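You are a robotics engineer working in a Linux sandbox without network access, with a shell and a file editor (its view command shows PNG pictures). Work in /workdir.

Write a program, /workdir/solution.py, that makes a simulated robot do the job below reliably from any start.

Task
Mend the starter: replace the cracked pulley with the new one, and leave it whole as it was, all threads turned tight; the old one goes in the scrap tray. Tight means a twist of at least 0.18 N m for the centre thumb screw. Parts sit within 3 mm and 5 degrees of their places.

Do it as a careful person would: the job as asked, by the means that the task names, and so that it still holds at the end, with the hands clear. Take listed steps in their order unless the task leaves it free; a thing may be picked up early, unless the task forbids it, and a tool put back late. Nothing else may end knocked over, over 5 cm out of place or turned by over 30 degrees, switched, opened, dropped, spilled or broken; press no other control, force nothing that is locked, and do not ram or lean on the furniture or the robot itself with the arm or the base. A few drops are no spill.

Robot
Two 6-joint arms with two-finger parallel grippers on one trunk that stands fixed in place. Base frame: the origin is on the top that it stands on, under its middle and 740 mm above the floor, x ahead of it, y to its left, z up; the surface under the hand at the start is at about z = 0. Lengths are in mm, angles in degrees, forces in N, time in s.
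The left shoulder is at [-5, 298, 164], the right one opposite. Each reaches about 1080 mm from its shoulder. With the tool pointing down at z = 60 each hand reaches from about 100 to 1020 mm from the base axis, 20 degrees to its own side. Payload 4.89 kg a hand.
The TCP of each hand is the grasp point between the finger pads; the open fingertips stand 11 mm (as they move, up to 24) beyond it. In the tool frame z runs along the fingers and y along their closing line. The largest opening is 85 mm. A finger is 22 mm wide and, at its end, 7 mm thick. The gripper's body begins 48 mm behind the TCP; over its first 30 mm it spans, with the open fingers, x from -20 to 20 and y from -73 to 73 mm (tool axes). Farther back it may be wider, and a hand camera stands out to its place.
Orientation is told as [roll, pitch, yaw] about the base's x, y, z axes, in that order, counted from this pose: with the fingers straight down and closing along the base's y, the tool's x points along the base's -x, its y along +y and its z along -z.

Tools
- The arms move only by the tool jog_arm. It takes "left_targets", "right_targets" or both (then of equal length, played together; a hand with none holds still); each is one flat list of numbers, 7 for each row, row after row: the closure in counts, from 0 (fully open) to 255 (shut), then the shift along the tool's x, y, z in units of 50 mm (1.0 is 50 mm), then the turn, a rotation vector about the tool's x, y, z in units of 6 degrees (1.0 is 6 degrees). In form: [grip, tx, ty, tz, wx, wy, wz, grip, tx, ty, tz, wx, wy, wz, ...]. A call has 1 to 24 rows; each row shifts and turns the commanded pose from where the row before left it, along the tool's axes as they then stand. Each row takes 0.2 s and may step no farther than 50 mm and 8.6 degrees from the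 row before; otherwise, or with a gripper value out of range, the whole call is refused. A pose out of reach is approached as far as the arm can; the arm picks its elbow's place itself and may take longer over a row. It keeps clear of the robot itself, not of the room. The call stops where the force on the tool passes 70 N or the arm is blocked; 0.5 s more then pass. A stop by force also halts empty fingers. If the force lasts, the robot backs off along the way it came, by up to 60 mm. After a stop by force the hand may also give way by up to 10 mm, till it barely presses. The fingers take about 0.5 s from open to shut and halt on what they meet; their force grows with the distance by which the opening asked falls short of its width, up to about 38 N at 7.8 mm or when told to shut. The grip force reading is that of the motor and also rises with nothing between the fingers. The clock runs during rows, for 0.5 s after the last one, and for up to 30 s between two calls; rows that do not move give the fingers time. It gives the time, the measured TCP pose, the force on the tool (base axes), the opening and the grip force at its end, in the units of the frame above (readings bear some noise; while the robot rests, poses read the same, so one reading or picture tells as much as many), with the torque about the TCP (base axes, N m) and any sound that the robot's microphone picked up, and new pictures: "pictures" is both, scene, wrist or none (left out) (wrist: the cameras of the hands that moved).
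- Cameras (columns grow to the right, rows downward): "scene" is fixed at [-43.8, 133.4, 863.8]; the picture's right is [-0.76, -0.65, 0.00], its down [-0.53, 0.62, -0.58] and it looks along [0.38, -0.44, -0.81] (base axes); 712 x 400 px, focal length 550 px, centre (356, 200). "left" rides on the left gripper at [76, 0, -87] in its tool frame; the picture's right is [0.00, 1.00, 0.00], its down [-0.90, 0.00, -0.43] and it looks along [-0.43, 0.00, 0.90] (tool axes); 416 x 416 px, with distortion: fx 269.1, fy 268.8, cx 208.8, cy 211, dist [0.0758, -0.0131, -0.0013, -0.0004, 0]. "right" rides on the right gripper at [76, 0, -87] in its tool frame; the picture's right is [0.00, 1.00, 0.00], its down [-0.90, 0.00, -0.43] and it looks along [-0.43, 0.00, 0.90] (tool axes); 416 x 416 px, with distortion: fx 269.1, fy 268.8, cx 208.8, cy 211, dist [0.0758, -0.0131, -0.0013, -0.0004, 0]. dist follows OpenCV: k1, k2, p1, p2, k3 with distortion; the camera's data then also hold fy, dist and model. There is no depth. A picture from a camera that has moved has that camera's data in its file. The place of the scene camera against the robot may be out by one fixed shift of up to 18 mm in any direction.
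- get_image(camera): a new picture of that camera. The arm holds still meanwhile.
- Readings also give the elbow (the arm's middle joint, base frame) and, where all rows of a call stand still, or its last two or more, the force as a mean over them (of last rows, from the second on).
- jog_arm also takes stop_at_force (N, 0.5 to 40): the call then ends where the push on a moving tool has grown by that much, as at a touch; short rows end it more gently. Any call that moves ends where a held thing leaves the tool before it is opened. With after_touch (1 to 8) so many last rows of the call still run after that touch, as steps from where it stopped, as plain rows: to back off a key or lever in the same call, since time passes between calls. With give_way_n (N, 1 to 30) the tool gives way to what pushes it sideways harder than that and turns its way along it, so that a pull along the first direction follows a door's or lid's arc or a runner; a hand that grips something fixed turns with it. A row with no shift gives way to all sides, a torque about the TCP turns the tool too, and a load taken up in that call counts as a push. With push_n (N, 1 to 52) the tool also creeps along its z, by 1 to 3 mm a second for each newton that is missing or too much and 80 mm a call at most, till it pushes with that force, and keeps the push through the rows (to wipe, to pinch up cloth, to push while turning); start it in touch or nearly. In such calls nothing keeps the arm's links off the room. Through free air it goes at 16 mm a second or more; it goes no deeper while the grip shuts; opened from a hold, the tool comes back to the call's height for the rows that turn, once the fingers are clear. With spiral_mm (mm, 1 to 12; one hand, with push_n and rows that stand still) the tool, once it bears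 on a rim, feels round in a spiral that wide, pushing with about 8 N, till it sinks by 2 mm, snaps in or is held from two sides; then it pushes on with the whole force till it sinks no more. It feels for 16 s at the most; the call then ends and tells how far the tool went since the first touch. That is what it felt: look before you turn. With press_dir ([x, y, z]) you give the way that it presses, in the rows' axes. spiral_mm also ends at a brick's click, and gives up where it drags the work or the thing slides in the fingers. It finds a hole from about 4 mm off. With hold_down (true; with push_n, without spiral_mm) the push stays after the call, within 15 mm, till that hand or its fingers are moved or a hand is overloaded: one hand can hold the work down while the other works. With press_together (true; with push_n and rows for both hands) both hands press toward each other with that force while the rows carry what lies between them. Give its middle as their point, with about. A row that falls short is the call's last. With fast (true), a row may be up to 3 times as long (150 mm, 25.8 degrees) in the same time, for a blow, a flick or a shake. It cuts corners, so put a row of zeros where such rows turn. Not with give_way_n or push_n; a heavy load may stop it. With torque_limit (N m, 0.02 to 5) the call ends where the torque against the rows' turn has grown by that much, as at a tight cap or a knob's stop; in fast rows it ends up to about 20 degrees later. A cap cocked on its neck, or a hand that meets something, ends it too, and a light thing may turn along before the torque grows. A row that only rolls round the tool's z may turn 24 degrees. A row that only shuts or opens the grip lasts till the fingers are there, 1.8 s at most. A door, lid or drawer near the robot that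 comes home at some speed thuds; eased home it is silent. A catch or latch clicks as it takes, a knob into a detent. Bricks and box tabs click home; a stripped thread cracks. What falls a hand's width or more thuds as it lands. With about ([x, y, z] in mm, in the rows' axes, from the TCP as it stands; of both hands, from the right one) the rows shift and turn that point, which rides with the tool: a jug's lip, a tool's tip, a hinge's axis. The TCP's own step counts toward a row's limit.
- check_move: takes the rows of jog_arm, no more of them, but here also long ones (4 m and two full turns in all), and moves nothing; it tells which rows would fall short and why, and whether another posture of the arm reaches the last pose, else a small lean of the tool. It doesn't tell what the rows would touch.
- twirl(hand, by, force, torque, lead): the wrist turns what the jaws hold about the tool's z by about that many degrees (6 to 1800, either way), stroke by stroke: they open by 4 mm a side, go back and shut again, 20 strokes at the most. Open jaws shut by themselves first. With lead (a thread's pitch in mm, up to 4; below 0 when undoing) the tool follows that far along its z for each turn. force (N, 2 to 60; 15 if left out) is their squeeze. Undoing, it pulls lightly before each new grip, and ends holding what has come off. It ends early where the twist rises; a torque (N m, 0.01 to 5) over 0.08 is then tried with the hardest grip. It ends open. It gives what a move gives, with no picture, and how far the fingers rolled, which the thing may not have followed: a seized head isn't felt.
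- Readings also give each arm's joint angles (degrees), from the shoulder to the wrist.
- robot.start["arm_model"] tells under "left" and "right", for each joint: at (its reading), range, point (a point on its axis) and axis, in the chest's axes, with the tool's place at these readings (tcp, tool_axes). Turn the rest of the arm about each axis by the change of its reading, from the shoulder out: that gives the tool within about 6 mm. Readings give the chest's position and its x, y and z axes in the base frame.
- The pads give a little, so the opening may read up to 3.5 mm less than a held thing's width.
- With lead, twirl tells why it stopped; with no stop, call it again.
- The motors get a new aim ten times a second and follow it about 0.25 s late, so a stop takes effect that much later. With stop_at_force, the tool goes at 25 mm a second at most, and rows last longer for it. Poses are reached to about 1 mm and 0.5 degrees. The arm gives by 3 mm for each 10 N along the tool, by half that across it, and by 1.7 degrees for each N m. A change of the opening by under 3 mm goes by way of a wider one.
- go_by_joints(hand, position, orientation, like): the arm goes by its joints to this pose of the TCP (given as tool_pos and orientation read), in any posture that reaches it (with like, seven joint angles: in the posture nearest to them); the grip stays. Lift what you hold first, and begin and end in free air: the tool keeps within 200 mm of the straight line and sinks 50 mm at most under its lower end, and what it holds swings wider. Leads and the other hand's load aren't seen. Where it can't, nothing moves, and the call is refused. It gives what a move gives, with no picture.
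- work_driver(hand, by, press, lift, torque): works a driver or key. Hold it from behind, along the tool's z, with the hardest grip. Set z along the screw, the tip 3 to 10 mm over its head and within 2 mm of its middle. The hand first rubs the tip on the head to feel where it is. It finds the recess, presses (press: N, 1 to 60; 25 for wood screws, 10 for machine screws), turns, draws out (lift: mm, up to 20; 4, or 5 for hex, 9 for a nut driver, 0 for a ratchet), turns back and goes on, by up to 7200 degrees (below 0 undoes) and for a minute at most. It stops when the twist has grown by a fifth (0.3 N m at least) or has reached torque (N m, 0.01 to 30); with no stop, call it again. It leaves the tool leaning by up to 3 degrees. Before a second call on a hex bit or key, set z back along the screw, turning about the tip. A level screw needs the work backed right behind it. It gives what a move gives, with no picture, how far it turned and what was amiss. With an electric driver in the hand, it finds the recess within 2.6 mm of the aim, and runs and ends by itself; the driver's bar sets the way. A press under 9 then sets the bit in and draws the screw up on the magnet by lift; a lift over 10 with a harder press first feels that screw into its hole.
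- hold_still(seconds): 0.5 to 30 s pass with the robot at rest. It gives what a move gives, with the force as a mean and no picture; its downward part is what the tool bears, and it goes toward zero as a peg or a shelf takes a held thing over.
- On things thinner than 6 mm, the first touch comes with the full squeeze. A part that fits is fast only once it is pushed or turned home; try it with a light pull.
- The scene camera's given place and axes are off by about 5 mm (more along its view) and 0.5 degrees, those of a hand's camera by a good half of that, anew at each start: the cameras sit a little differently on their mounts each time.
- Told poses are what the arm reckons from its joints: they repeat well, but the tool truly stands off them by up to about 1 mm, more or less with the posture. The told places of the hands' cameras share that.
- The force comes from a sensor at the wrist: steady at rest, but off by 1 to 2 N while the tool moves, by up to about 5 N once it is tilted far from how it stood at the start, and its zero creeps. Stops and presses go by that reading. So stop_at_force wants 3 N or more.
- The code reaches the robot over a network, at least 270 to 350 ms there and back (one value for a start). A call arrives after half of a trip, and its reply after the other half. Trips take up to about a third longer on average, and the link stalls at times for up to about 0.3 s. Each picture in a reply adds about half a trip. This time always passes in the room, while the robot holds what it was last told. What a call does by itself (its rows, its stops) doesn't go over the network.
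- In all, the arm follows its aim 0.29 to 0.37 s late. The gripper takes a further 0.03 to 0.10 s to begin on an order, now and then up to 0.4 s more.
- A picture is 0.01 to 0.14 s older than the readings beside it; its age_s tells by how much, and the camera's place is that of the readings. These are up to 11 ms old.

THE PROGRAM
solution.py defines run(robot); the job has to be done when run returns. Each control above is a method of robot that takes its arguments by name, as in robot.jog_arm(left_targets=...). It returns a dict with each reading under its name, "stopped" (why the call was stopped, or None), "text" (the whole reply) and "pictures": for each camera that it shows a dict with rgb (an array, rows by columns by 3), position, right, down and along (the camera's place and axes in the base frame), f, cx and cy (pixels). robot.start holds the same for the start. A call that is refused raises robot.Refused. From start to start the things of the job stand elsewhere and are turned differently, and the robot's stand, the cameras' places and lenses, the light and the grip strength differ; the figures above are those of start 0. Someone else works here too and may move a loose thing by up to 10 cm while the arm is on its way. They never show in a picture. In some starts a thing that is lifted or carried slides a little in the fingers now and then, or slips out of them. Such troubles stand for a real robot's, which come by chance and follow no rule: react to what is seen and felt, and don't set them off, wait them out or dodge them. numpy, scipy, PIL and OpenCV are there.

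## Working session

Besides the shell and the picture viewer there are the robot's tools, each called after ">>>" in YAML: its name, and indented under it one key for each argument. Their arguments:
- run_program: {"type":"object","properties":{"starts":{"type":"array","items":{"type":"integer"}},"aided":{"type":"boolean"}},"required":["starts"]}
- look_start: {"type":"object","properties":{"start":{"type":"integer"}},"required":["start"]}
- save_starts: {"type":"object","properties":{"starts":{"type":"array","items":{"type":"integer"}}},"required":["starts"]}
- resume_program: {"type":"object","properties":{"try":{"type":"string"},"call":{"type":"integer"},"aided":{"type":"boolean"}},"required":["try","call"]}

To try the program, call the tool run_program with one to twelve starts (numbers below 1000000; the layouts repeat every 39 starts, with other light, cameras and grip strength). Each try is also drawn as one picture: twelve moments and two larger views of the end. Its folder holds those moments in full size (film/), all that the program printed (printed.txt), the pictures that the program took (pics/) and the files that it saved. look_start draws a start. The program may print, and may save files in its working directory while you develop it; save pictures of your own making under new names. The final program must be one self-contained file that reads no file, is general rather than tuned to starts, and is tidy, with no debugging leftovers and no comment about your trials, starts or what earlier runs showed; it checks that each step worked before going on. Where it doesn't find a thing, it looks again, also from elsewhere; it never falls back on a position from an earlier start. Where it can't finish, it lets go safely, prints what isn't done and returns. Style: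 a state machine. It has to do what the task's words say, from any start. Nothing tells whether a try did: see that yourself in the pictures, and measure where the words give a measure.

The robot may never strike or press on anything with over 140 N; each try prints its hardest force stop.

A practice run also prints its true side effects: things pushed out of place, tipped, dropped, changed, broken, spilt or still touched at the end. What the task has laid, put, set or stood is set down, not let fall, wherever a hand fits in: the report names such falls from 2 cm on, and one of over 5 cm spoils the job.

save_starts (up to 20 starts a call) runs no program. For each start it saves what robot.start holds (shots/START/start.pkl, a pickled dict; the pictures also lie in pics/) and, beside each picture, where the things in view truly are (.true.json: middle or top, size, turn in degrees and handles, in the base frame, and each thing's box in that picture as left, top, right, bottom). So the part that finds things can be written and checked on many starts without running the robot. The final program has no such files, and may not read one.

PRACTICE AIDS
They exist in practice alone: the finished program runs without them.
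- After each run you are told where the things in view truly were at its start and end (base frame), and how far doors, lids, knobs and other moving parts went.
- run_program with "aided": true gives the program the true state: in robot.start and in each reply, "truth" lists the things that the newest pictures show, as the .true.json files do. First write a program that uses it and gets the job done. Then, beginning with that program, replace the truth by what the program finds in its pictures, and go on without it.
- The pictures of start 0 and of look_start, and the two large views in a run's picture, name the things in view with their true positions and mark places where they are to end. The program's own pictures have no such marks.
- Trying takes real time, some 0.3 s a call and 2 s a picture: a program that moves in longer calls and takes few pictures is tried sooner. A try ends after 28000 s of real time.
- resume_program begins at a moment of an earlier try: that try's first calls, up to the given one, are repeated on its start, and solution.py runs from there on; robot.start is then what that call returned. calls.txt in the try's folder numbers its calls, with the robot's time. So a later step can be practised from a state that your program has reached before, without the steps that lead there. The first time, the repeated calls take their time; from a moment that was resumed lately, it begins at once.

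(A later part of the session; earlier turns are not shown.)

>>> run_program:
  starts: [0,2,7,8,13,17,21,26]
  aided: true

```text
start 0: the program ran to its end; ended at 409 s after 186 calls; force stops 0; side effects: none; picture: runs/026_start0/film.png
truly, at the start (base frame, mm): recoil starter housing middle [256.0, -400.0, 24.0], turned -75.0 degrees; new pulley middle [173.0, -210.0, 16.0], turned -164.0 degrees; starter pawl middle [247.0, -395.0, 39.0], turned 105.0 degrees; friction plate middle [266.0, -397.0, 47.0], turned -75.0 degrees; centre thumb screw middle [266.0, -397.0, 50.0], turned -75.0 degrees; cracked pulley middle [266.0, -397.0, 28.0], turned -75.0 degrees; scrap top [260.0, -590.0, 4.0], turned -90.0 degrees; case thumb nut middle [379.0, 25.0, 8.0], turned -90.0 degrees; scrap tray middle [260.0, -590.0, 14.0], turned -90.0 degrees; case thumb nut middle [317.0, 25.0, 8.0], turned -90.0 degrees; gear case cover middle [362.0, 177.0, 22.0], turned -90.0 degrees; screw stand middle [345.0, -180.0, 10.0], turned -90.0 degrees; case thumb nut middle [255.0, 25.0, 8.0], turned -90.0 degrees; throttle lockout lever middle [117.0, -1136.0, 10.0], turned -84.0 degrees
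truly, at the end (base frame, mm): recoil starter housing middle [256.0, -399.0, 24.0], turned -75.0 degrees; new pulley middle [173.0, -210.0, 16.0], turned -164.0 degrees; starter pawl middle [247.0, -394.0, 39.0], turned 105.0 degrees; friction plate middle [265.0, -396.0, 47.0], turned -75.0 degrees; centre thumb screw middle [346.0, -180.0, 24.0], turned 38.0 degrees; cracked pulley middle [265.0, -396.0, 28.0], turned -75.0 degrees; scrap top [260.0, -590.0, 4.0], turned -90.0 degrees; screw stand middle [346.0, -180.0, 10.0], turned -90.0 degrees; case thumb nut middle [317.0, 25.0, 8.0], turned -90.0 degrees; case thumb nut middle [379.0, 25.0, 8.0], turned -90.0 degrees; leaflet middle [536.0, -409.0, 133.0], turned -95.0 degrees; gear case cover middle [362.0, 177.0, 22.0], turned -90.0 degrees; scrap tray middle [260.0, -590.0, 14.0], turned -90.0 degrees
stow_screw: the thumb screw slipped out of the fingers
stow_screw: the thumb screw slipped out of the fingers

start 2: the program ran to its end; ended at 497 s after 210 calls; force stops 0; side effects: none; picture: runs/026_start2/film.png
truly, at the start (base frame, mm): recoil starter housing middle [205.0, -420.0, 24.0], turned -90.0 degrees; new pulley middle [167.0, -213.0, 16.0], turned -118.0 degrees; starter pawl middle [233.0, -427.0, 39.0], turned -90.0 degrees; friction plate middle [215.0, -420.0, 47.0], turned -90.0 degrees; centre thumb screw middle [215.0, -420.0, 50.0], turned -90.0 degrees; cracked pulley middle [215.0, -420.0, 28.0], turned -90.0 degrees; scrap top [210.0, -640.0, 4.0], turned -90.0 degrees; scrap tray middle [210.0, -640.0, 14.0], turned -90.0 degrees; throttle lockout lever middle [68.0, -1186.0, 10.0], turned -84.0 degrees; upper handle shell middle [223.0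, -1218.0, 7.0], turned -86.0 degrees
truly, at the end (base frame, mm): recoil starter housing middle [205.0, -420.0, 24.0], turned -90.0 degrees; new pulley middle [167.0, -213.0, 16.0], turned -118.0 degrees; friction plate middle [215.0, -420.0, 47.0], turned -140.0 degrees; centre thumb screw middle [295.0, -230.0, 24.0], turned -163.0 degrees; cracked pulley middle [215.0, -420.0, 28.0], turned -90.0 degrees; scrap top [210.0, -640.0, 4.0], turned -90.0 degrees; screw stand middle [295.0, -230.0, 10.0], turned -90.0 degrees; case thumb nut middle [267.0, -25.0, 8.0], turned -90.0 degrees; case thumb nut middle [329.0, -25.0, 8.0], turned -90.0 degrees; leaflet middle [472.0, -412.0, 133.0], turned -87.0 degrees; gear case cover middle [312.0, 127.0, 22.0], turned -90.0 degrees; scrap tray middle [210.0, -640.0, 14.0], turned -90.0 degrees
stow_screw: the thumb screw slipped out of the fingers
stow_screw: the thumb screw slipped out of the fingers

start 7: the program ran to its end; ended at 613 s after 294 calls; force stops 0; side effects: none; picture: runs/026_start7/film.png
truly, at the start (base frame, mm): recoil starter housing middle [305.0, -320.0, 24.0], turned -90.0 degrees; new pulley middle [143.0, -118.0, 16.0], turned 161.0 degrees; friction plate middle [315.0, -320.0, 47.0], turned -90.0 degrees; centre thumb screw middle [315.0, -320.0, 50.0], turned -90.0 degrees; cracked pulley middle [315.0, -320.0, 28.0], turned -90.0 degrees; scrap top [310.0, -540.0, 4.0], turned -90.0 degrees; screw stand middle [395.0, -130.0, 10.0], turned -90.0 degrees; case thumb nut middle [429.0, 75.0, 8.0], turned -90.0 degrees; case thumb nut middle [367.0, 75.0, 8.0], turned -90.0 degrees; case thumb nut middle [305.0, 75.0, 8.0], turned -90.0 degrees; leaflet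 middle [598.0, -326.0, 133.0], turned -97.0 degrees; scrap tray middle [310.0, -540.0, 14.0], turned -90.0 degrees; gear case cover middle [412.0, 227.0, 22.0], turned -90.0 degrees; pin block middle [305.0, 240.0, 7.0], turned -90.0 degrees
truly, at the end (base frame, mm): 
stow_screw: the thumb screw slipped out of the fingers
stow_screw: the thumb screw slipped out of the fingers
right_fallen: the fingers did not close on the thumb screw
right_fallen: the fingers did not close on the thumb screw
right_fallen: the fingers did not close on the thumb screw
right_fallen: the fingers did not close on the thumb screw
right_fallen: the fingers did not close on the thumb screw
right_fallen: the fingers did not close on the thumb screw
Not done: fitting the new pulley; fitting the pawls; closing the starter and tightening its screw; putting the old pulley in the scrap tray

start 8: the program ran to its end; ended at 733 s after 365 calls; force stops 0; side effects: none; picture: runs/026_start8/film.png
truly, at the start (base frame, mm): recoil starter housing middle [306.0, -339.0, 24.0], turned -77.0 degrees; new pulley middle [240.0, -123.0, 16.0], turned 88.0 degrees; starter pawl middle [334.0, -340.0, 39.0], turned -78.0 degrees; friction plate middle [316.0, -337.0, 47.0], turned -77.0 degrees; centre thumb screw middle [316.0, -337.0, 50.0], turned -77.0 degrees; cracked pulley middle [316.0, -337.0, 28.0], turned -77.0 degrees; scrap top [310.0, -540.0, 4.0], turned -90.0 degrees; leaflet middle [549.0, -380.0, 133.0], turned -90.0 degrees; case thumb nut middle [429.0, 75.0, 8.0], turned -90.0 degrees; screw stand middle [395.0, -130.0, 10.0], turned -90.0 degrees; case thumb nut middle [367.0, 75.0, 8.0], turned -90.0 degrees; scrap tray middle [310.0,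 -540.0, 14.0], turned -90.0 degrees; case thumb nut middle [305.0, 75.0, 8.0], turned -90.0 degrees; gear case cover middle [412.0, 227.0, 22.0], turned -90.0 degrees; grease stopper middle [305.0, 185.0, 17.0], turned -90.0 degrees; pin block middle [305.0, 240.0, 7.0], turned -90.0 degrees
truly, at the end (base frame, mm): recoil starter housing middle [305.0, -340.0, 24.0], turned -77.0 degrees; new pulley middle [240.0, -123.0, 16.0], turned 88.0 degrees; starter pawl middle [296.0, -334.0, 39.0], turned 103.0 degrees; friction plate middle [315.0, -337.0, 47.0], turned -77.0 degrees; centre thumb screw middle [340.0, -62.0, 9.0], turned -34.0 degrees; cracked pulley middle [315.0, -337.0, 28.0], turned -77.0 degrees; scrap top [310.0, -540.0, 4.0], turned -90.0 degrees; screw stand middle [395.0, -130.0, 10.0], turned -90.0 degrees; case thumb nut middle [305.0, 75.0, 8.0], turned -90.0 degrees; case thumb nut middle [367.0, 75.0, 8.0], turned -90.0 degrees; case thumb nut middle [429.0, 75.0, 8.0], turned -90.0 degrees; leaflet middle [549.0, -380.0, 133.0], turned -90.0 degrees; pin block middle [305.0, 240.0, 7.0], turned -90.0 degrees; gear case cover middle [412.0, 227.0, 22.0], turned -90.0 degrees; scrap tray middle [310.0, -540.0, 14.0], turned -90.0 degrees
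stow_screw: the thumb screw slipped out of the fingers
right_fallen: the thumb screw does not come to stand upright
right_fallen: the thumb screw does not come to stand upright
right_fallen: the thumb screw does not come to stand upright
right_fallen: the thumb screw does not come to stand upright
right_fallen: the thumb screw does not come to stand upright
right_fallen: the thumb screw does not come to stand upright
Not done: fitting the new pulley; fitting the pawls; closing the starter and tightening its screw; putting the old pulley in the scrap tray

start 13: the program ran to its end; ended at 406 s after 194 calls; force stops 0; side effects: none; picture: runs/026_start13/film.png
truly, at the start (base frame, mm): recoil starter housing middle [305.0, -320.0, 24.0], turned -90.0 degrees; new pulley middle [188.0, -153.0, 16.0], turned 143.0 degrees; friction plate middle [315.0, -320.0, 47.0], turned -90.0 degrees; centre thumb screw middle [315.0, -320.0, 50.0], turned -90.0 degrees; cracked pulley middle [315.0, -320.0, 28.0], turned -90.0 degrees; scrap top [310.0, -540.0, 4.0], turned -90.0 degrees; case thumb nut middle [429.0, 75.0, 8.0], turned -90.0 degrees; screw stand middle [395.0, -130.0, 10.0], turned -90.0 degrees; case thumb nut middle [367.0, 75.0, 8.0], turned -90.0 degrees; scrap tray middle [310.0, -540.0, 14.0], turned -90.0 degrees; case thumb nut middle [305.0, 75.0, 8.0], turned -90.0 degrees; gear case cover middle [412.0, 227.0, 22.0], turned -90.0 degrees; grease stopper middle [305.0, 185.0, 17.0], turned -90.0 degrees; leaflet middle [581.0, -334.0, 133.0], turned -97.0 degrees; pin block middle [305.0, 240.0, 7.0], turned -90.0 degrees
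truly, at the end (base frame, mm): recoil starter housing middle [304.0, -320.0, 24.0], turned -90.0 degrees; new pulley middle [188.0, -153.0, 16.0], turned 143.0 degrees; starter pawl middle [297.0, -313.0, 39.0], turned 90.0 degrees; friction plate middle [314.0, -320.0, 47.0], turned -90.0 degrees; centre thumb screw middle [309.0, -247.0, 19.0], turned -172.0 degrees; cracked pulley middle [314.0, -320.0, 28.0], turned -90.0 degrees; scrap top [310.0, -540.0, 4.0], turned -90.0 degrees; screw stand middle [395.0, -130.0, 10.0], turned -90.0 degrees; leaflet middle [581.0, -334.0, 133.0], turned -97.0 degrees; scrap tray middle [310.0, -540.0, 14.0], turned -90.0 degrees; case thumb nut middle [305.0, 75.0, 8.0], turned -90.0 degrees; case thumb nut middle [367.0, 75.0, 8.0], turned -90.0 degrees; case thumb nut middle [429.0, 75.0, 8.0], turned -90.0 degrees; grease stopper middle [305.0, 185.0, 17.0], turned -90.0 degrees
stow_screw: the thumb screw slipped out of the fingers
right_fallen: the fingers did not close on the thumb screw
right_fallen: the fingers did not close on the thumb screw
right_fallen: the fingers did not close on the thumb screw
right_fallen: the fingers did not close on the thumb screw
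right_fallen: the fingers did not close on the thumb screw
right_fallen: the fingers did not close on the thumb screw
Not done: fitting the new pulley; fitting the pawls; closing the starter and tightening its screw; putting the old pulley in the scrap tray

start 17: the program ran to its end; ended at 464 s after 196 calls; force stops 0; side effects: none; picture: runs/026_start17/film.png
truly, at the start (base frame, mm): recoil starter housing middle [255.0, -370.0, 24.0], turned -90.0 degrees; new pulley middle [88.0, -214.0, 16.0], turned -134.0 degrees; starter pawl middle [247.0, -363.0, 39.0], turned 90.0 degrees; friction plate middle [265.0, -370.0, 47.0], turned -90.0 degrees; centre thumb screw middle [265.0, -370.0, 50.0], turned -90.0 degrees; cracked pulley middle [265.0, -370.0, 28.0], turned -90.0 degrees; scrap top [260.0, -590.0, 4.0], turned -90.0 degrees; case thumb nut middle [379.0, 25.0, 8.0], turned -90.0 degrees; case thumb nut middle [317.0, 25.0, 8.0], turned -90.0 degrees; screw stand middle [345.0, -180.0, 10.0], turned -90.0 degrees; case thumb nut middle [255.0, 25.0, 8.0], turned -90.0 degrees; scrap tray middle [260.0, -590.0, 14.0], turned -90.0 degrees; gear case cover middle [362.0, 177.0, 22.0], turned -90.0 degrees; leaflet middle [483.0, -404.0, 133.0], turned -89.0 degrees; throttle lockout lever middle [118.0, -1136.0, 10.0], turned -84.0 degrees
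truly, at the end (base frame, mm): recoil starter housing middle [255.0, -370.0, 24.0], turned -90.0 degrees; new pulley middle [88.0, -214.0, 16.0], turned -134.0 degrees; starter pawl middle [247.0, -363.0, 39.0], turned 90.0 degrees; friction plate middle [265.0, -370.0, 47.0], turned -90.0 degrees; centre thumb screw middle [364.0, -224.0, 13.0], turned 90.0 degrees; cracked pulley middle [264.0, -370.0, 28.0], turned -90.0 degrees; scrap top [260.0, -590.0, 4.0], turned -90.0 degrees; screw stand middle [345.0, -180.0, 10.0], turned -90.0 degrees; leaflet middle [503.0, -403.0, 133.0], turned -93.0 degrees; case thumb nut middle [255.0, 25.0, 8.0], turned -90.0 degrees; scrap tray middle [260.0, -590.0, 14.0], turned -90.0 degrees
stow_screw: the thumb screw slipped out of the fingers
right_fallen: the fingers met something on their way down
right_fallen: the fingers met something on their way down
right_fallen: the fingers met something on their way down
right_fallen: the fingers met something on their way down
right_fallen: the fingers met something on their way down
right_fallen: the fingers met something on their way down
Not done: fitting the new pulley; fitting the pawls; closing the starter and tightening its screw; putting the old pulley in the scrap tray

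start 21: the program ran to its end; ended at 1289 s after 556 calls; force stops 0; side effects: none; picture: runs/026_start21/film.png
truly, at the start (base frame, mm): recoil starter housing middle [305.0, -320.0, 24.0], turned -90.0 degrees; new pulley middle [199.0, -113.0, 16.0], turned 137.0 degrees; friction plate middle [315.0, -320.0, 47.0], turned -90.0 degrees; centre thumb screw middle [315.0, -320.0, 50.0], turned -90.0 degrees; cracked pulley middle [315.0, -320.0, 28.0], turned -90.0 degrees; scrap top [310.0, -540.0, 4.0], turned -90.0 degrees; screw stand middle [395.0, -130.0, 10.0], turned -90.0 degrees; case thumb nut middle [429.0, 75.0, 8.0], turned -90.0 degrees; leaflet middle [570.0, -364.0, 133.0], turned -96.0 degrees; case thumb nut middle [367.0, 75.0, 8.0], turned -90.0 degrees; case thumb nut middle [305.0, 75.0, 8.0], turned -90.0 degrees; scrap tray middle [310.0, -540.0, 14.0], turned -90.0 degrees; gear case cover middle [412.0, 227.0, 22.0], turned -90.0 degrees
truly, at the end (base frame, mm): recoil starter housing middle [304.0, -321.0, 24.0], turned -90.0 degrees; new pulley middle [199.0, -113.0, 16.0], turned 137.0 degrees; friction plate middle [314.0, -320.0, 47.0], turned -90.0 degrees; centre thumb screw middle [314.0, -320.0, 56.0], turned -134.0 degrees; cracked pulley middle [314.0, -320.0, 28.0], turned -90.0 degrees; screw stand middle [395.0, -130.0, 10.0], turned -90.0 degrees; case thumb nut middle [305.0, 75.0, 8.0], turned -90.0 degrees
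stow_screw: the thumb screw slipped out of the fingers
find_fallen: the thumb screw is not to be found
find_fallen: the thumb screw is not to be found
find_fallen: the thumb screw is not to be found
find_fallen: the thumb screw is not to be found
find_fallen: the thumb screw is not to be found
find_fallen: the thumb screw is not to be found
Not done: fitting the new pulley; fitting the pawls; closing the starter and tightening its screw; putting the old pulley in the scrap tray

start 26: the program ran to its end; ended at 592 s after 288 calls; force stops 0; side effects: none; picture: runs/026_start26/film.png
truly, at the start (base frame, mm): recoil starter housing middle [305.0, -220.0, 24.0], turned -90.0 degrees; new pulley middle [162.0, -6.0, 16.0], turned -145.0 degrees; friction plate middle [315.0, -220.0, 47.0], turned -90.0 degrees; centre thumb screw middle [315.0, -220.0, 50.0], turned -90.0 degrees; cracked pulley middle [315.0, -220.0, 28.0], turned -90.0 degrees; scrap top [310.0, -440.0, 4.0], turned -90.0 degrees; leaflet middle [627.0, -181.0, 133.0], turned -92.0 degrees; scrap tray middle [310.0, -440.0, 14.0], turned -90.0 degrees; screw stand middle [395.0, -30.0, 10.0], turned -90.0 degrees; case thumb nut middle [429.0, 175.0, 8.0], turned -90.0 degrees; case thumb nut middle [367.0, 175.0, 8.0], turned -90.0 degrees; case thumb nut middle [305.0, 175.0, 8.0], turned -90.0 degrees
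truly, at the end (base frame, mm): recoil starter housing middle [304.0, -220.0, 24.0], turned -90.0 degrees; new pulley middle [162.0, -6.0, 16.0], turned -145.0 degrees; friction plate middle [314.0, -219.0, 47.0], turned -90.0 degrees; centre thumb screw middle [241.0, -98.0, 9.0], turned -160.0 degrees; cracked pulley middle [314.0, -220.0, 28.0], turned -90.0 degrees; scrap top [310.0, -440.0, 4.0], turned -90.0 degrees; screw stand middle [395.0, -30.0, 10.0], turned -90.0 degrees; case thumb nut middle [305.0, 175.0, 8.0], turned -90.0 degrees; case thumb nut middle [367.0, 175.0, 8.0], turned -90.0 degrees; case thumb nut middle [429.0, 175.0, 8.0], turned -90.0 degrees; grease stopper middle [305.0, 285.0, 17.0], turned -90.0 degrees; leaflet middle [627.0, -181.0, 133.0], turned -92.0 degrees; gear case cover middle [412.0, 327.0, 22.0], turned -90.0 degrees; pin block middle [305.0, 340.0, 7.0], turned -90.0 degrees
stow_screw: the thumb screw slipped out of the fingers
right_fallen: the fingers met something on their way down
right_fallen: the fingers met something on their way down
stow_screw: the thumb screw slipped out of the fingers
right_fallen: the fingers did not close on the thumb screw
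right_fallen: the fingers did not close on the thumb screw
right_fallen: the fingers did not close on the thumb screw
right_fallen: the thumb screw slipped out of the fingers
Not done: fitting the new pulley; fitting the pawls; closing the starter and tightening its screw; putting the old pulley in the scrap tray
```

```bash
cd /workdir; python s.py 026 | cut -c1-135 | grep -v "wiggle\|slide\|norec" | sed 's/ [01]\.[0-9][0-9]\/[01]\.[0-9][0-9]//g; s/thumb.screw//; s/right_fallen//' | awk '/ready/{r=$3 " t" $5; next} /loc /{print $0, r; next} {print}' | cut -c1-120
```

```text
== start0 t=409 chk 0 last stow_screw
    156 induced drop of  u 0.27 [ 287.1 -340.2 101.6 0.1 -0. -178.7]
    160 T:stow_screw the  slipped out of the fingers
    228   loc  v18 q0.56 [ 375.4 -290.3 7.2] tilt 67 ERR [ 3.4 0.7 -1.8] {[372, -291, 9], T64} False t67
    248 picked w 26.0/25.5 lean -0 -> 67 in hand [0.5 0. 5.4]
    261 set down [ 290.9 -221.6 79.5 0.1 65.8 29.9]
    278   loc  v22 q0.51 [ 269.8 -232.6 20.1] tilt 30 ERR [-6.2 -2.6 4.1] {[276, -230, 16], T0} True t0
    293 induced drop of  u 0.05 [ 276.3 -228.3 82.5 0. 0. -125.9]
    297 T:stow_screw the  slipped out of the fingers
    377   loc  v36 q0.39 [ 267.9 -228.8 19.4] tilt 28 ERR [-7.1 0.2 3.4] {[275, -229, 16], T0} True t0
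    409 reached remove_plate
== start2 t=496 chk 2 last stow_screw
    187 induced drop of  u 0.92 [ 292.2 -246.2 88.8 0. 0. -142. ]
    192 T:stow_screw the  slipped out of the fingers
    261   loc  v18 q0.53 [ 284.2 -248.9 39.7] tilt 33 ERR [-6.8 -2.9 3.7] {[291, -246, 36], T0} False t33
    278 picked w 25.9/25.5 lean -0 -> 33 in hand [0.3 0. 4.9]
    292 set down [ 244.6 -158.2 86.5 0. 33. -165. ]
    308   loc  v22 q0.53 [ 262.9 -151.3 7.2] tilt 67 ERR [ 1.9 -1.3 -1.8] {[261, -150, 9], T65} False t67
    324 picked w 25.7/25.4 lean 0 -> 67 in hand [-0. 0. 5.8]
    338 set down [ 277.1 -145.2 77.5 -0.1 66.3 0.1]
    366   loc  v26 q0.55 [ 262.6 -145.6 13.9] tilt 0 ERR [ 1.6 0.4 -2.1] {[261, -146, 16], T0} True t0
    383 induced drop of  u 0.14 [ 263.6 -150.4 89.7 -0. 0.1 -202.4]
    387 T:stow_screw the  slipped out of the fingers
    466   loc  v35 q0.57 [ 263.1 -149.8 14.1] tilt 0 ERR [ 0.1 1.2 -1.9] {[263, -151, 16], T0} True t0
    496 reached remove_plate
== start7 t=613 chk 8 last give_up
    159 induced drop of  u 0.98 [ 394.3 -133.3 87.4 -0.1 -0.1 -173.3]
    163 T:stow_screw the  slipped out of the fingers
    284   loc  v26 q0.58 [ 398.5 -117.4 32.4] tilt 90 ERR [ 1.5 -1.4 0.4] {[397, -116, 32], T83} False t90
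    304 picked w 25.6/25.4 lean -15 -> 67 in hand [-0.1 0. 5.8]
    321 set down [ 295.7 -162.8 77.7 -0.2 66.8 -150.3]
    337   loc  v30 q0.45 [ 307.9 -154.9 14.2] tilt 0 ERR [-1.1 1.1 -1.8] {[309, -156, 16], T0} True t0
    353 induced drop of  u 0.73 [ 369.7 -137.7 88.5 -0.2 0.1 44.3]
    357 T:stow_screw the  slipped out of the fingers
    417   loc  v39 q0.90 [ 320.8 -182.8 24.1] tilt 180 ERR [ 0.8 -0.8 8.1] {[320, -182, 16], T180} False t180
    434 T: the fingers did not close on the 
    450   loc  v43 q0.88 [ 320.6 -182.5 24.3] tilt 180 ERR [ 0.6 -0.5 8.3] {[320, -182, 16], T180} False t180
    466 T: the fingers did not close on the 
    481   loc  v47 q0.89 [ 320.8 -183.6 24.3] tilt 180 None None False t180
    497 T: the fingers did not close on the 
    518   loc  v51 q0.89 [ 321.7 -183.4 24.4] tilt 180 ERR [ 0.7 -0.4 8.4] {[321, -183, 16], T180} False t180
    534 T: the fingers did not close on the 
    552   loc  v55 q0.91 [ 321.7 -183. 24.4] tilt 180 ERR [ 0.7 -0. 8.4] {[321, -183, 16], T180} False t180
    569 T: the fingers did not close on the 
    593   loc  v59 q0.89 [ 322. -183. 24.2] tilt 180 None None False t180
    609 T: the fingers did not close on the 
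== start8 t=733 chk 0 last give_up
    152 induced drop of  u 0.89 [ 396.3 -138.3 132.8 0.4 0.1 -172.1]
    158 T:stow_screw the  slipped out of the fingers
    235   loc  v18 q0.48 [ 387.6 -136.7 39.1] tilt 30 ERR [-6.4 0.3 3.1] {[394, -137, 36], T0} False t30
    255 picked w 26.0/25.5 lean 0 -> -30 in hand [-0.5 0. 6.5]
    268 set down [327.3 -68. 86.2 -0.1 -30. -15. ]
    292   loc  v22 q0.59 [340.6 -72.3 10.9] tilt 56 ERR [ 0.6 -0.3 1.9] {[340, -72, 9], T64} False t56
    310 picked w 25.7/25.6 lean 0 -> 56 in hand [-0.4 0. 6.4]
    322 set down [350.5 -54.7 83.4 0.1 55.5 45.3]
    340   loc  v26 q0.61 [335.1 -73.7 10.7] tilt 51 ERR [ 2.1 -0.7 1.7] {[333, -73, 9], T64} False t51
    358 picked w 25.7/25.4 lean -0 -> 51 in hand [0.1 0. 6.6]
    370 set down [349.4 -55.4 84.6 0.2 51. 45.1]
    388   loc  v30 q0.67 [333.9 -71.2 10.7] tilt 53 ERR [ 0.9 -0.2 1.7] {[333, -71, 9], T64} False t53
    406 picked w 25.7/25.5 lean 0 -> 53 in hand [0.1 0. 5.7]
    418 set down [350.9 -54.7 84.1 -0.1 52.5 44.8]
    435   loc  v34 q0.62 [335.7 -72.7 11. ] tilt 51 ERR [1.7 0.3 2. ] {[334, -73, 9], T64} False t51
    455 picked w 26.0/25.6 lean 0 -> 51 in hand [0.2 0. 6.1]
    466 set down [346.9 -52.9 84.3 0.3 51.5 60.1]
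    484   loc  v38 q0.63 [334.5 -72.4 10.6] tilt 53 ERR [ 1.5 -0.4 1.6] {[333, -72, 9], T64} False t53
    501 picked w 25.7/25.4 lean -0 -> 53 in hand [0. 0. 6.4]
    513 set down [350.1 -55.5 83.5 -0.1 52.7 45. ]
    530   loc  v42 q0.65 [336.4 -71.4 10.6] tilt 52 ERR [ 1.4 -0.4 1.6] {[335, -71, 9], T64} False t52
    548 picked w 26.0/25.5 lean -0 -> 52 in hand [ 0.1 -0. 5.7]
    560 set down [355.6 -50. 83.7 0. 52.3 45. ]
    577   loc  v46 q0.60 [339.1 -67.1 10.9] tilt 51 ERR [ 1.1 -0.1 1.9] {[338, -67, 9], T64} False t51
    596 picked w 25.7/25.6 lean -0 -> 51 in hand [-0. 0. 5.9]
    608 set down [351.8 -42.5 85. 0.2 50.8 60. ]
    626   loc  v50 q0.65 [342.6 -63. 10.1] tilt 54 ERR [ 2.6 -1. 1.1] {[340, -62, 9], T64} False t54
    626 T: the  does not come to stand upright
    646   loc  v54 q0.65 [341.6 -61.2 8.2] tilt 67 ERR [ 1.6 0.8 -0.8] {[340, -62, 9], T64} False t67
    646 T: the  does not come to stand upright
    665   loc  v58 q0.66 [342.4 -63.1 9.9] tilt 56 ERR [ 2.4 -1.1 0.9] {[340, -62, 9], T64} False t56
    665 T: the  does not come to stand upright
    686   loc  v62 q0.64 [342.4 -63. 9.5] tilt 57 ERR [ 2.4 -1. 0.5] {[340, -62, 9], T64} False t57
    686 T: the  does not come to stand upright
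    705   loc  v66 q0.66 [342.4 -62.8 10.1] tilt 55 ERR [ 2.4 -0.8 1.1] {[340, -62, 9], T64} False t55
    705 T: the  does not come to stand upright
    726   loc  v70 q0.64 [341.6 -61. 7.9] tilt 67 ERR [ 1.6 1. -1.1] {[340, -62, 9], T64} False t67
    726 T: the  does not come to stand upright
== start13 t=406 chk 0 last give_up
    146 induced drop of  u 0.19 [ 329.4 -285.6 103.3 0. -0. -172.8]
    149 T:stow_screw the  slipped out of the fingers
    205   loc  v18 q0.71 [ 310.2 -247.7 28.1] tilt 180 ERR [0.2 0.3 9.1] {[310, -248, 19], T180} False t180
    222 T: the fingers did not close on the 
    239   loc  v22 q0.71 [ 310.4 -248.1 28. ] tilt 180 ERR [ 0.4 -0.1 9. ] {[310, -248, 19], T180} False t180
    255 T: the fingers did not close on the 
    274   loc  v26 q0.68 [ 309.3 -247.1 27.9] tilt 180 ERR [-0.7 0.9 8.9] {[310, -248, 19], T180} False t180
    290 T: the fingers did not close on the 
    308   loc  v30 q0.70 [ 309.3 -247.2 28.3] tilt 180 None None False t180
    324 T: the fingers did not close on the 
    343   loc  v34 q0.71 [ 308.5 -246.8 28.1] tilt 180 None None False t180
    360 T: the fingers did not close on the 
    386   loc  v38 q0.71 [ 309.5 -246.6 28. ] tilt 180 ERR [-0.5 0.4 9. ] {[310, -247, 19], T180} False t180
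    403 T: the fingers did not close on the 
== start17 t=464 chk 0 last give_up
    149 induced drop of  u 0.13 [ 274.7 -347.4 102.7 -0. -0. 30.4]
    153 T:stow_screw the  slipped out of the fingers
    218   loc  v18 q0.76 [ 366. -222.8 13.1] tilt 90 ERR [2. 0.2 0.1] {[364, -223, 13], T90} False t90
    230 T: the fingers met something on their way down
    258   loc  v22 q0.76 [ 365.9 -224. 12.5] tilt 90 ERR [ 1.9 0. -0.5] {[364, -224, 13], T90} False t90
    278 T: the fingers met something on their way down
    307   loc  v26 q0.74 [ 366.2 -224. 12.5] tilt 90 ERR [ 2.2 -0. -0.5] {[364, -224, 13], T90} False t90
    322 T: the fingers met something on their way down
    354   loc  v30 q0.86 [ 365.5 -224.3 13. ] tilt 90 ERR [ 1.5 -0.3 -0. ] {[364, -224, 13], T90} False t90
    366 T: the fingers met something on their way down
    394   loc  v34 q0.74 [ 365.7 -223.9 12.7] tilt 90 ERR [ 1.7 0.1 -0.3] {[364, -224, 13], T90} False t90
    409 T: the fingers met something on their way down
    442   loc  v38 q0.76 [ 365.4 -223.9 12.8] tilt 90 ERR [ 1.4 0.1 -0.2] {[364, -224, 13], T90} False t90
    460 T: the fingers met something on their way down
== start21 t=1289 chk 0 last give_up
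    156 induced drop of  u 0.02 [ 315.2 -319. 103.1 0. -0. -170.9]
    161 T:stow_screw the  slipped out of the fingers
    341 T:find_fallen the  is not to be found
    341   loc  v35 q0.25 [ 310.9 -322.4 58.2] tilt 90 ERR [-3.1 -2.4 2.2] {[314, -320, 56], T0} False t90
    568 T:find_fallen the  is not to be found
    568   loc  v66 q0.24 [ 187. -121. 21.7] tilt 126 ERR [-127. 199. -34.3] {[314, -320, 56], T0} False t90
    749 T:find_fallen the  is not to be found
    749   loc  v93 q0.24 [ 186.8 -121. 20.7] tilt 125 ERR [-127.2 199. -35.3] {[314, -320, 56], T0} False t90
    929 T:find_fallen the  is not to be found
    929   loc  v120 q0.30 [ 186.7 -121.4 23.3] tilt 130 ERR [-127.3 198.6 -32.7] {[314, -320, 56], T0} False t90
    1090 T:find_fallen the  is not to be found
    1090   loc  v143 q0.27 [ 186.5 -121.3 22.2] tilt 129 ERR [-127.5 198.7 -33.8] {[314, -320, 56], T0} False t90
    1282 T:find_fallen the  is not to be found
    1282   loc  v170 q0.23 [ 210.7 -106.8 20.8] tilt 51 ERR [-103.3 213.2 -35.2] {[314, -320, 56], T0} False t90
== start26 t=592 chk 0 last give_up
    143 induced drop of  u 0.16 [ 326.2 -192. 103.5 -0.1 -0.1 47.1]
    147 T:stow_screw the  slipped out of the fingers
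    206   loc  v18 q0.73 [198.8 -54.2 12. ] tilt 90 ERR [-2.2 -1.2 -1. ] {[201, -53, 13], T90} False t90
    222 T: the fingers met something on their way down
    237   loc  v22 q0.80 [204.3 -63.5 12.4] tilt 90 ERR [-2.7 -1.5 -0.6] {[207, -62, 13], T90} False t90
    250 T: the fingers met something on their way down
    266   loc  v26 q0.76 [204.4 -62.5 13.1] tilt 90 ERR [-2.6 -0.5 0.1] {[207, -62, 13], T90} False t90
    281 picked w 12.5/11.9 lean 0 -> 67 in hand [-7. 0. 5.7]
    293 set down [ 168. -116.9 64.6 -0.2 67.1 -135.4]
    312   loc  v30 q0.51 [ 185.4 -102.9 7.7] tilt 67 ERR [-2.6 0.1 -1.3] {[188, -103, 9], T64} False t67
    332 picked w 25.2/25.5 lean 0 -> 67 in hand [0.1 0. 6.3]
    345 set down [ 162.9 -122.2 77. 0.2 66.4 -135.1]
    364   loc  v34 q0.46 [ 172.5 -110.7 14.1] tilt 0 ERR [-2.5 0.3 -1.9] {[175, -111, 16], T0} True t0
    378 induced drop of  u 0.84 [356.9 -43.2 88.3 0. 0. 28.1]
    383 T:stow_screw the  slipped out of the fingers
    456   loc  v43 q0.86 [323. 3.8 24.7] tilt 180 ERR [-1. -1.2 8.7] {[324, 5, 16], T180} False t180
    471 T: the fingers did not close on the 
    494   loc  v47 q0.90 [322.7 4.1 24.7] tilt 180 None None False t180
    510 T: the fingers did not close on the 
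    535   loc  v51 q0.91 [323. 3.6 24.8] tilt 180 None None False t180
    550 T: the fingers did not close on the 
    568   loc  v55 q0.89 [323.1 3.9 14.6] tilt 180 None None False t180
    584 picked w 26.1/25.6 lean -0 -> 67 in hand [-0. -0. 3.2]
    588 T: the  slipped out of the fingers
```

```bash
cd /workdir && ls && cat build.sh && wc -l src/*.py && cat src/a_head.py src/b_models.py
```

```text
build.sh
cal1.py
cal12.pkl
cases.py
col.py
dry.py
e1.py
e10.py
e11.py
e12.py
e13.py
e2.py
e3.py
e4.py
e5.py
e6.py
e7.py
e8.py
e9.py
ed.py
fix11.npy
lib.py
mk.sh
mosaic.py
mount11.npy
o1.py
o2.py
pics
pm.py
pw.py
runs
s.py
shots
solution.py
src
src_019
src_022
src_024
start0
summ.py
sw.py
t1.py
t2.py
t3.py
t4.py
t5.py
t6.py
t7.py
tt.py
u.py
v
vis.py
x1.py
x2.py
x3.py
#!/bin/bash
cd /workdir
cat src/[a-h]_*.py > solution.py
if [ "$1" != final ]; then cat src/z_dev.py >> solution.py; for f in "$@"; do cat src/$f.py >> solution.py; done; fi
wc -l solution.py
   95 src/a_head.py
  161 src/b_models.py
  345 src/c_vision.py
  189 src/d_arm.py
  125 src/e_room.py
  412 src/f_skills.py
  125 src/f_tumble.py
  302 src/g_job.py
   33 src/x_exp.py
   26 src/y_drop.py
    1 src/y_pawl.py
    1 src/y_screw.py
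   93 src/z_dev.py
 1908 total
"""Mend the recoil starter: swap the cracked pulley for the new one and close it up again.

The left arm does the work on the starter, the right arm takes the old pulley to the scrap tray.
Everything is found by fitting the parts' outlines to the pictures of the hand cameras.
Lengths are in mm, angles in degrees, forces in N.
"""
import math
import re
from collections import Counter
from contextlib import suppress
from dataclasses import dataclass, replace
from itertools import islice, product

import cv2
import numpy as np
from scipy.ndimage import gaussian_filter1d, maximum_filter1d
from scipy.spatial import ConvexHull
from scipy.spatial.transform import Rotation


class Trouble(Exception):
    """A step has not worked and cannot be put right where it happened."""


class OutOfReach(Trouble):
    """This arm cannot get at a thing."""


# ---------------------------------------------------------------- geometry

def pose(position=(0, 0, 0), yaw=0.0):
    """The 4 x 4 pose of something upright."""
    out = np.eye(4)
    out[:3, :3] = Rotation.from_euler('z', yaw, degrees=True).as_matrix()
    out[:3, 3] = position
    return out


def nudged(frame, change):
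    """A pose shifted along, and turned about, its own axes."""
    step = np.eye(4)
    step[:3, :3] = Rotation.from_rotvec(np.radians(change[3:6])).as_matrix()
    step[:3, 3] = change[:3]
    return frame @ step


def change_between(frame, other):
    """The nudge that takes one pose to another."""
    step = np.linalg.inv(frame) @ other
    return np.array([*step[:3, 3], *np.degrees(Rotation.from_matrix(step[:3, :3]).as_rotvec())])


def carried_by(frame, points):
    return np.asarray(points, float) @ frame[:3, :3].T + frame[:3, 3]


def yaw_of(frame):
    return math.degrees(math.atan2(frame[1, 0] - frame[0, 1], frame[0, 0] + frame[1, 1]))


def tilt_of(frame):
    return math.degrees(math.acos(np.clip(frame[2, 2], -1, 1)))


def wrapped(angle, period=360.0):
    return (angle + period / 2) % period - period / 2


def heading(angle):
    return np.array([math.cos(math.radians(angle)), math.sin(math.radians(angle)), 0.0])


def direction_of(vector):
    return math.degrees(math.atan2(vector[1], vector[0]))


def gap(a, b):
    """The level distance between two points."""
    return math.hypot(a[0] - b[0], a[1] - b[1])


def middle_of(points):
    return (points.min(axis=0) + points.max(axis=0)) / 2


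def taut_line(x, y):
    """The indices of the points on which a string rests that is stretched over them all."""
    corners = []
    for i in range(len(x)):
        while len(corners) > 1 and y[corners[-1]] <= np.interp(x[corners[-1]], x[[corners[-2], i]], y[[corners[-2], i]]) + 0.3:
            corners.pop()
        corners.append(i)
    return corners


# ---------------------------------------------------------------- the parts

# Colours are measured against the bench's own colour.  An edge is known by the mix of
# red, green and blue in which the material stands out from what lies beside it.
BLUE, RED, BROWN, BRASS = (-1, 0, 1), (1, -1, 0), (1, 0, -1), (1, 0, -0.6)
WHITE, LIGHT = (0.6, 0, 0.4), (0.4, 0.4, 0.2)
GLOSSY = (0.45, 0.45, 0.1)      # may be lighter or darker than its background

# When an edge shows: seen from the part's upper or lower side, or where its wall faces the camera or faces away.
FROM_ABOVE, FROM_BELOW, FACING, AVERTED = range(4)


def edge_rows(points, normals, colour, shows):
    """One row for each sample of an edge: point, normal out of the material, colour, showing, gloss."""
    return np.hstack([points, normals, np.tile([*colour, shows, colour is GLOSSY], (len(points), 1))])


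def arc(radius, z, colour, shows=FROM_ABOVE, centre=(0, 0), span=(0, 360), hole=False):
    length = math.radians(span[1] - span[0]) * radius
    count = max(4, round(4.5 * math.sqrt(length * (span[1] - span[0]) / 360)))
    normals = np.array([heading(span[0] + (i + 0.5) / count * (span[1] - span[0])) for i in range(count)])
    return edge_rows(normals * radius + [centre[0], centre[1], z], -normals if hole else normals, colour, shows)


def sides(corners, z, colour, shows=FROM_ABOVE, spacing=1.5):
    """Straight edges from corner to corner, the material being on their left."""
    rows = []
    for a, b in zip(np.array(corners[:-1], float), np.array(corners[1:], float)):
        length = np.linalg.norm(b - a)
        along = (b - a) / length
        steps = np.linspace(0.6 * spacing, length - 0.6 * spacing, max(2, round(length / spacing)))
        points = np.column_stack([a + steps[:, None] * along, np.full(len(steps), z)])
        rows.append(edge_rows(points, np.tile([along[1], -along[0], 0], (len(steps), 1)), colour, shows))
    return np.vstack(rows)


def box(x, y):
    return [(x, y), (-x, y), (-x, -y), (x, -y), (x, y)]


class Solid:
    """A convex piece of a part, between two heights.  One with a colour class helps to find the part after a fall."""

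    def __init__(self, outline, bottom, top, hue=None):
        self.corners = np.array([(x, y, z) for z in (bottom, top) for x, y in outline], float)
        self.planes = np.unique(ConvexHull(self.corners).equations.round(6), axis=0)
        self.hue = hue

    def distance(self, points):
        """About how far each point lies outside; below 0 inside."""
        return (points @ self.planes[:, :3].T + self.planes[:, 3]).max(axis=1)


def circle(radius, centre=(0, 0)):
    return [radius * heading(angle)[:2] + centre[:2] for angle in range(0, 360, 15)]


@dataclass
class Grip:
    point: tuple        # midway between the places that the pads touch, in the part's frame
    depth: float        # how far the fingertips go below that point
    turns: tuple        # the hand's possible yaws against the part
    width: float
    opening: float      # before and after
    squeeze: float      # the opening asked while holding


@dataclass(eq=False)
class Part:
    """A thing of the job.  Its frame is at its foot, on its axis (a pawl's: on its hole)."""
    name: str
    edges: np.ndarray
    hue: str            # its colour class
    patch: tuple        # height, radius on which the hue is found, radius on which it is not
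    period: float       # the turn after which it looks the same; 0 if round
    solids: tuple
    grip: Grip = None
    rests: tuple = (0, 180)     # the tilts at which it lies still on a flat surface

    def __post_init__(self):
        self.corners = np.vstack([solid.corners for solid in self.solids])
        self.radius = np.linalg.norm(self.corners[:, :2], axis=1).max()
        self.middle = middle_of(self.solids[0].corners)


LUG_ANGLES = (-90, 30, 150)
PAWL_SLANT = -16      # of its length against its x axis
PAWL_OUTLINE = [(0, -6.15), (8.05, -5.63), (17.15, -8.92), (20, -5.9), (13.05, 2.57), (1.18, 5.85)]


def housing_edges():
    """The rim and the three lugs; the shaft's wings lie along x."""
    rows = []
    for angle in LUG_ANGLES:
        lug = 68.05 * heading(angle)
        rows += [arc(58.1, 22, BLUE, AVERTED, span=(angle + 12, angle + 108)),
                 arc(8.1, 22, BLUE, AVERTED, lug, (angle - 110, angle + 110)),
                 arc(2.55, 22, BLUE, FROM_ABOVE, lug, hole=True)]
    return np.vstack(rows)


def pulley_edges(colour):
    """The flange, and the bore with its slot along x."""
    rows = [arc(48, 13.1, colour, AVERTED, span=(a, a + 90)) for a in (0, 90, 180, 270)]
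    for s in (1, -1):
        slot = s * np.array([(7.4, 3.05), (12.55, 3.05), (12.55, -3.05), (7.4, -3.05)])
        rows += [sides(slot, 22, LIGHT, spacing=1.0), arc(7.5, 22, LIGHT, span=(s * 90 - 55, s * 90 + 55), hole=True)]
    return np.vstack(rows)


def pawl_edges(z, outline_shows, hole_shows):
    return np.vstack([sides(PAWL_OUTLINE, z, RED, outline_shows), arc(6, z, RED, outline_shows, span=(80, 270)),
                      arc(2.8, 5 + 1.06 * (z - 5), RED, hole_shows, hole=True)])


def plate_edges():
    return np.vstack([*(arc(25.1, z, BRASS, shows, span=(a, a + 180)) for z, shows in ((14, AVERTED), (5.3, FACING)) for a in (0, 180)),
                      arc(3.7, 7, LIGHT, hole=True)])


def screw_edges():
    return np.vstack([arc(12.5, z, GLOSSY, shows, span=(a, a + 90))
                      for z, shows in ((31, AVERTED), (23, FACING)) for a in (0, 90, 180, 270)])


def stand_edges():
    return np.vstack([sides(box(30, 22), 20, BROWN, AVERTED, 3), arc(3.5, 20, LIGHT, hole=True)])


def pulley(name, colour, hue):
    solids = (Solid(circle(48), 0, 13, hue), Solid(circle(28.5), 13, 22), *(Solid(circle(2.8, (0, y)), 22, 32) for y in (19, -19)))
    return Part(name, pulley_edges(colour), hue, (13, 40, 62), 180, solids, Grip((0, 0, 19), 4, ANY_WAY, 57, 72, 49))


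ANY_WAY = tuple(range(-180, 180, 15))

HOUSING = Part('housing', housing_edges(), 'blue', (22, 56, 85), 120,
               (Solid(circle(58), 0, 22), Solid(circle(7), 22, 42), *(Solid(circle(8, 68 * heading(a)), 0, 22) for a in LUG_ANGLES)))
NEW_PULLEY = pulley('new pulley', WHITE, 'white')
OLD_PULLEY = pulley('cracked pulley', BROWN, 'brown')
PAWL = Part('pawl', pawl_edges(10, AVERTED, FROM_ABOVE), 'red', (8, 3, 19), 360, (Solid(PAWL_OUTLINE + circle(6)[7:18], 0, 10, 'red'),),
            Grip((7, -2, 6.2), 4, (PAWL_SLANT - 90, PAWL_SLANT + 90), 26.5, 38, 21.5))
LOOSE_PAWL = replace(PAWL, edges=np.vstack([PAWL.edges, pawl_edges(0, FACING, FROM_BELOW)]))
PLATE = Part('friction plate', plate_edges(), 'brass', (12, 19, 36), 0, (Solid(circle(25), 5.3, 14, 'brass'), Solid(circle(7), 0, 5.3)),
             Grip((0, 0, 9.7), 4.5, ANY_WAY, 50, 64, 43))
SCREW = Part('thumb screw', screw_edges(), 'black', (27, 7, 24), 0,
             (Solid(circle(12.8), 23, 31, 'black'), Solid(circle(6), 12, 23, 'steel'), Solid(circle(3), 0, 12, 'steel')),
             Grip((0, 0, 27), 10.8, ANY_WAY, 26, 36, 19), (0, 66.5, 90, 180))
STAND = Part('screw stand', stand_edges(), 'brown', (20, 15, 50), 180, (Solid(box(30, 22), 0, 20),))
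TRAY = Part('scrap tray', np.vstack([sides(box(75, 75), 28, RED, AVERTED, 8), sides(box(75, 75), 0, RED, FACING, 8)]), 'red', (16, 62, 120), 90,
            tuple(Solid(np.add(box(x, y), (s * (75 - x), s * (75 - y))), 0, 28) for x, y in ((75, 1.5), (1.5, 75)) for s in (1, -1)))

MAT_TOP = 3.0
PULLEY_SEAT, PLATE_SEAT = 9.0, 37.0     # heights over the housing's foot
SCREW_HOME, THREAD_START = 32.0, 38.0
THREAD_PITCH = 1.0
FULL_TRAVEL = 360 * (THREAD_START - SCREW_HOME) / THREAD_PITCH
PAWL_RESTS = ((0, 14), (180, 14), (90, 9.4), (-90, 15.4))    # on its faces and on its edges: turns about x, then z
PINS = (pose((0, 19, 22), 0), pose((0, -19, 22), 180))      # where the pawls sit on a pulley
```

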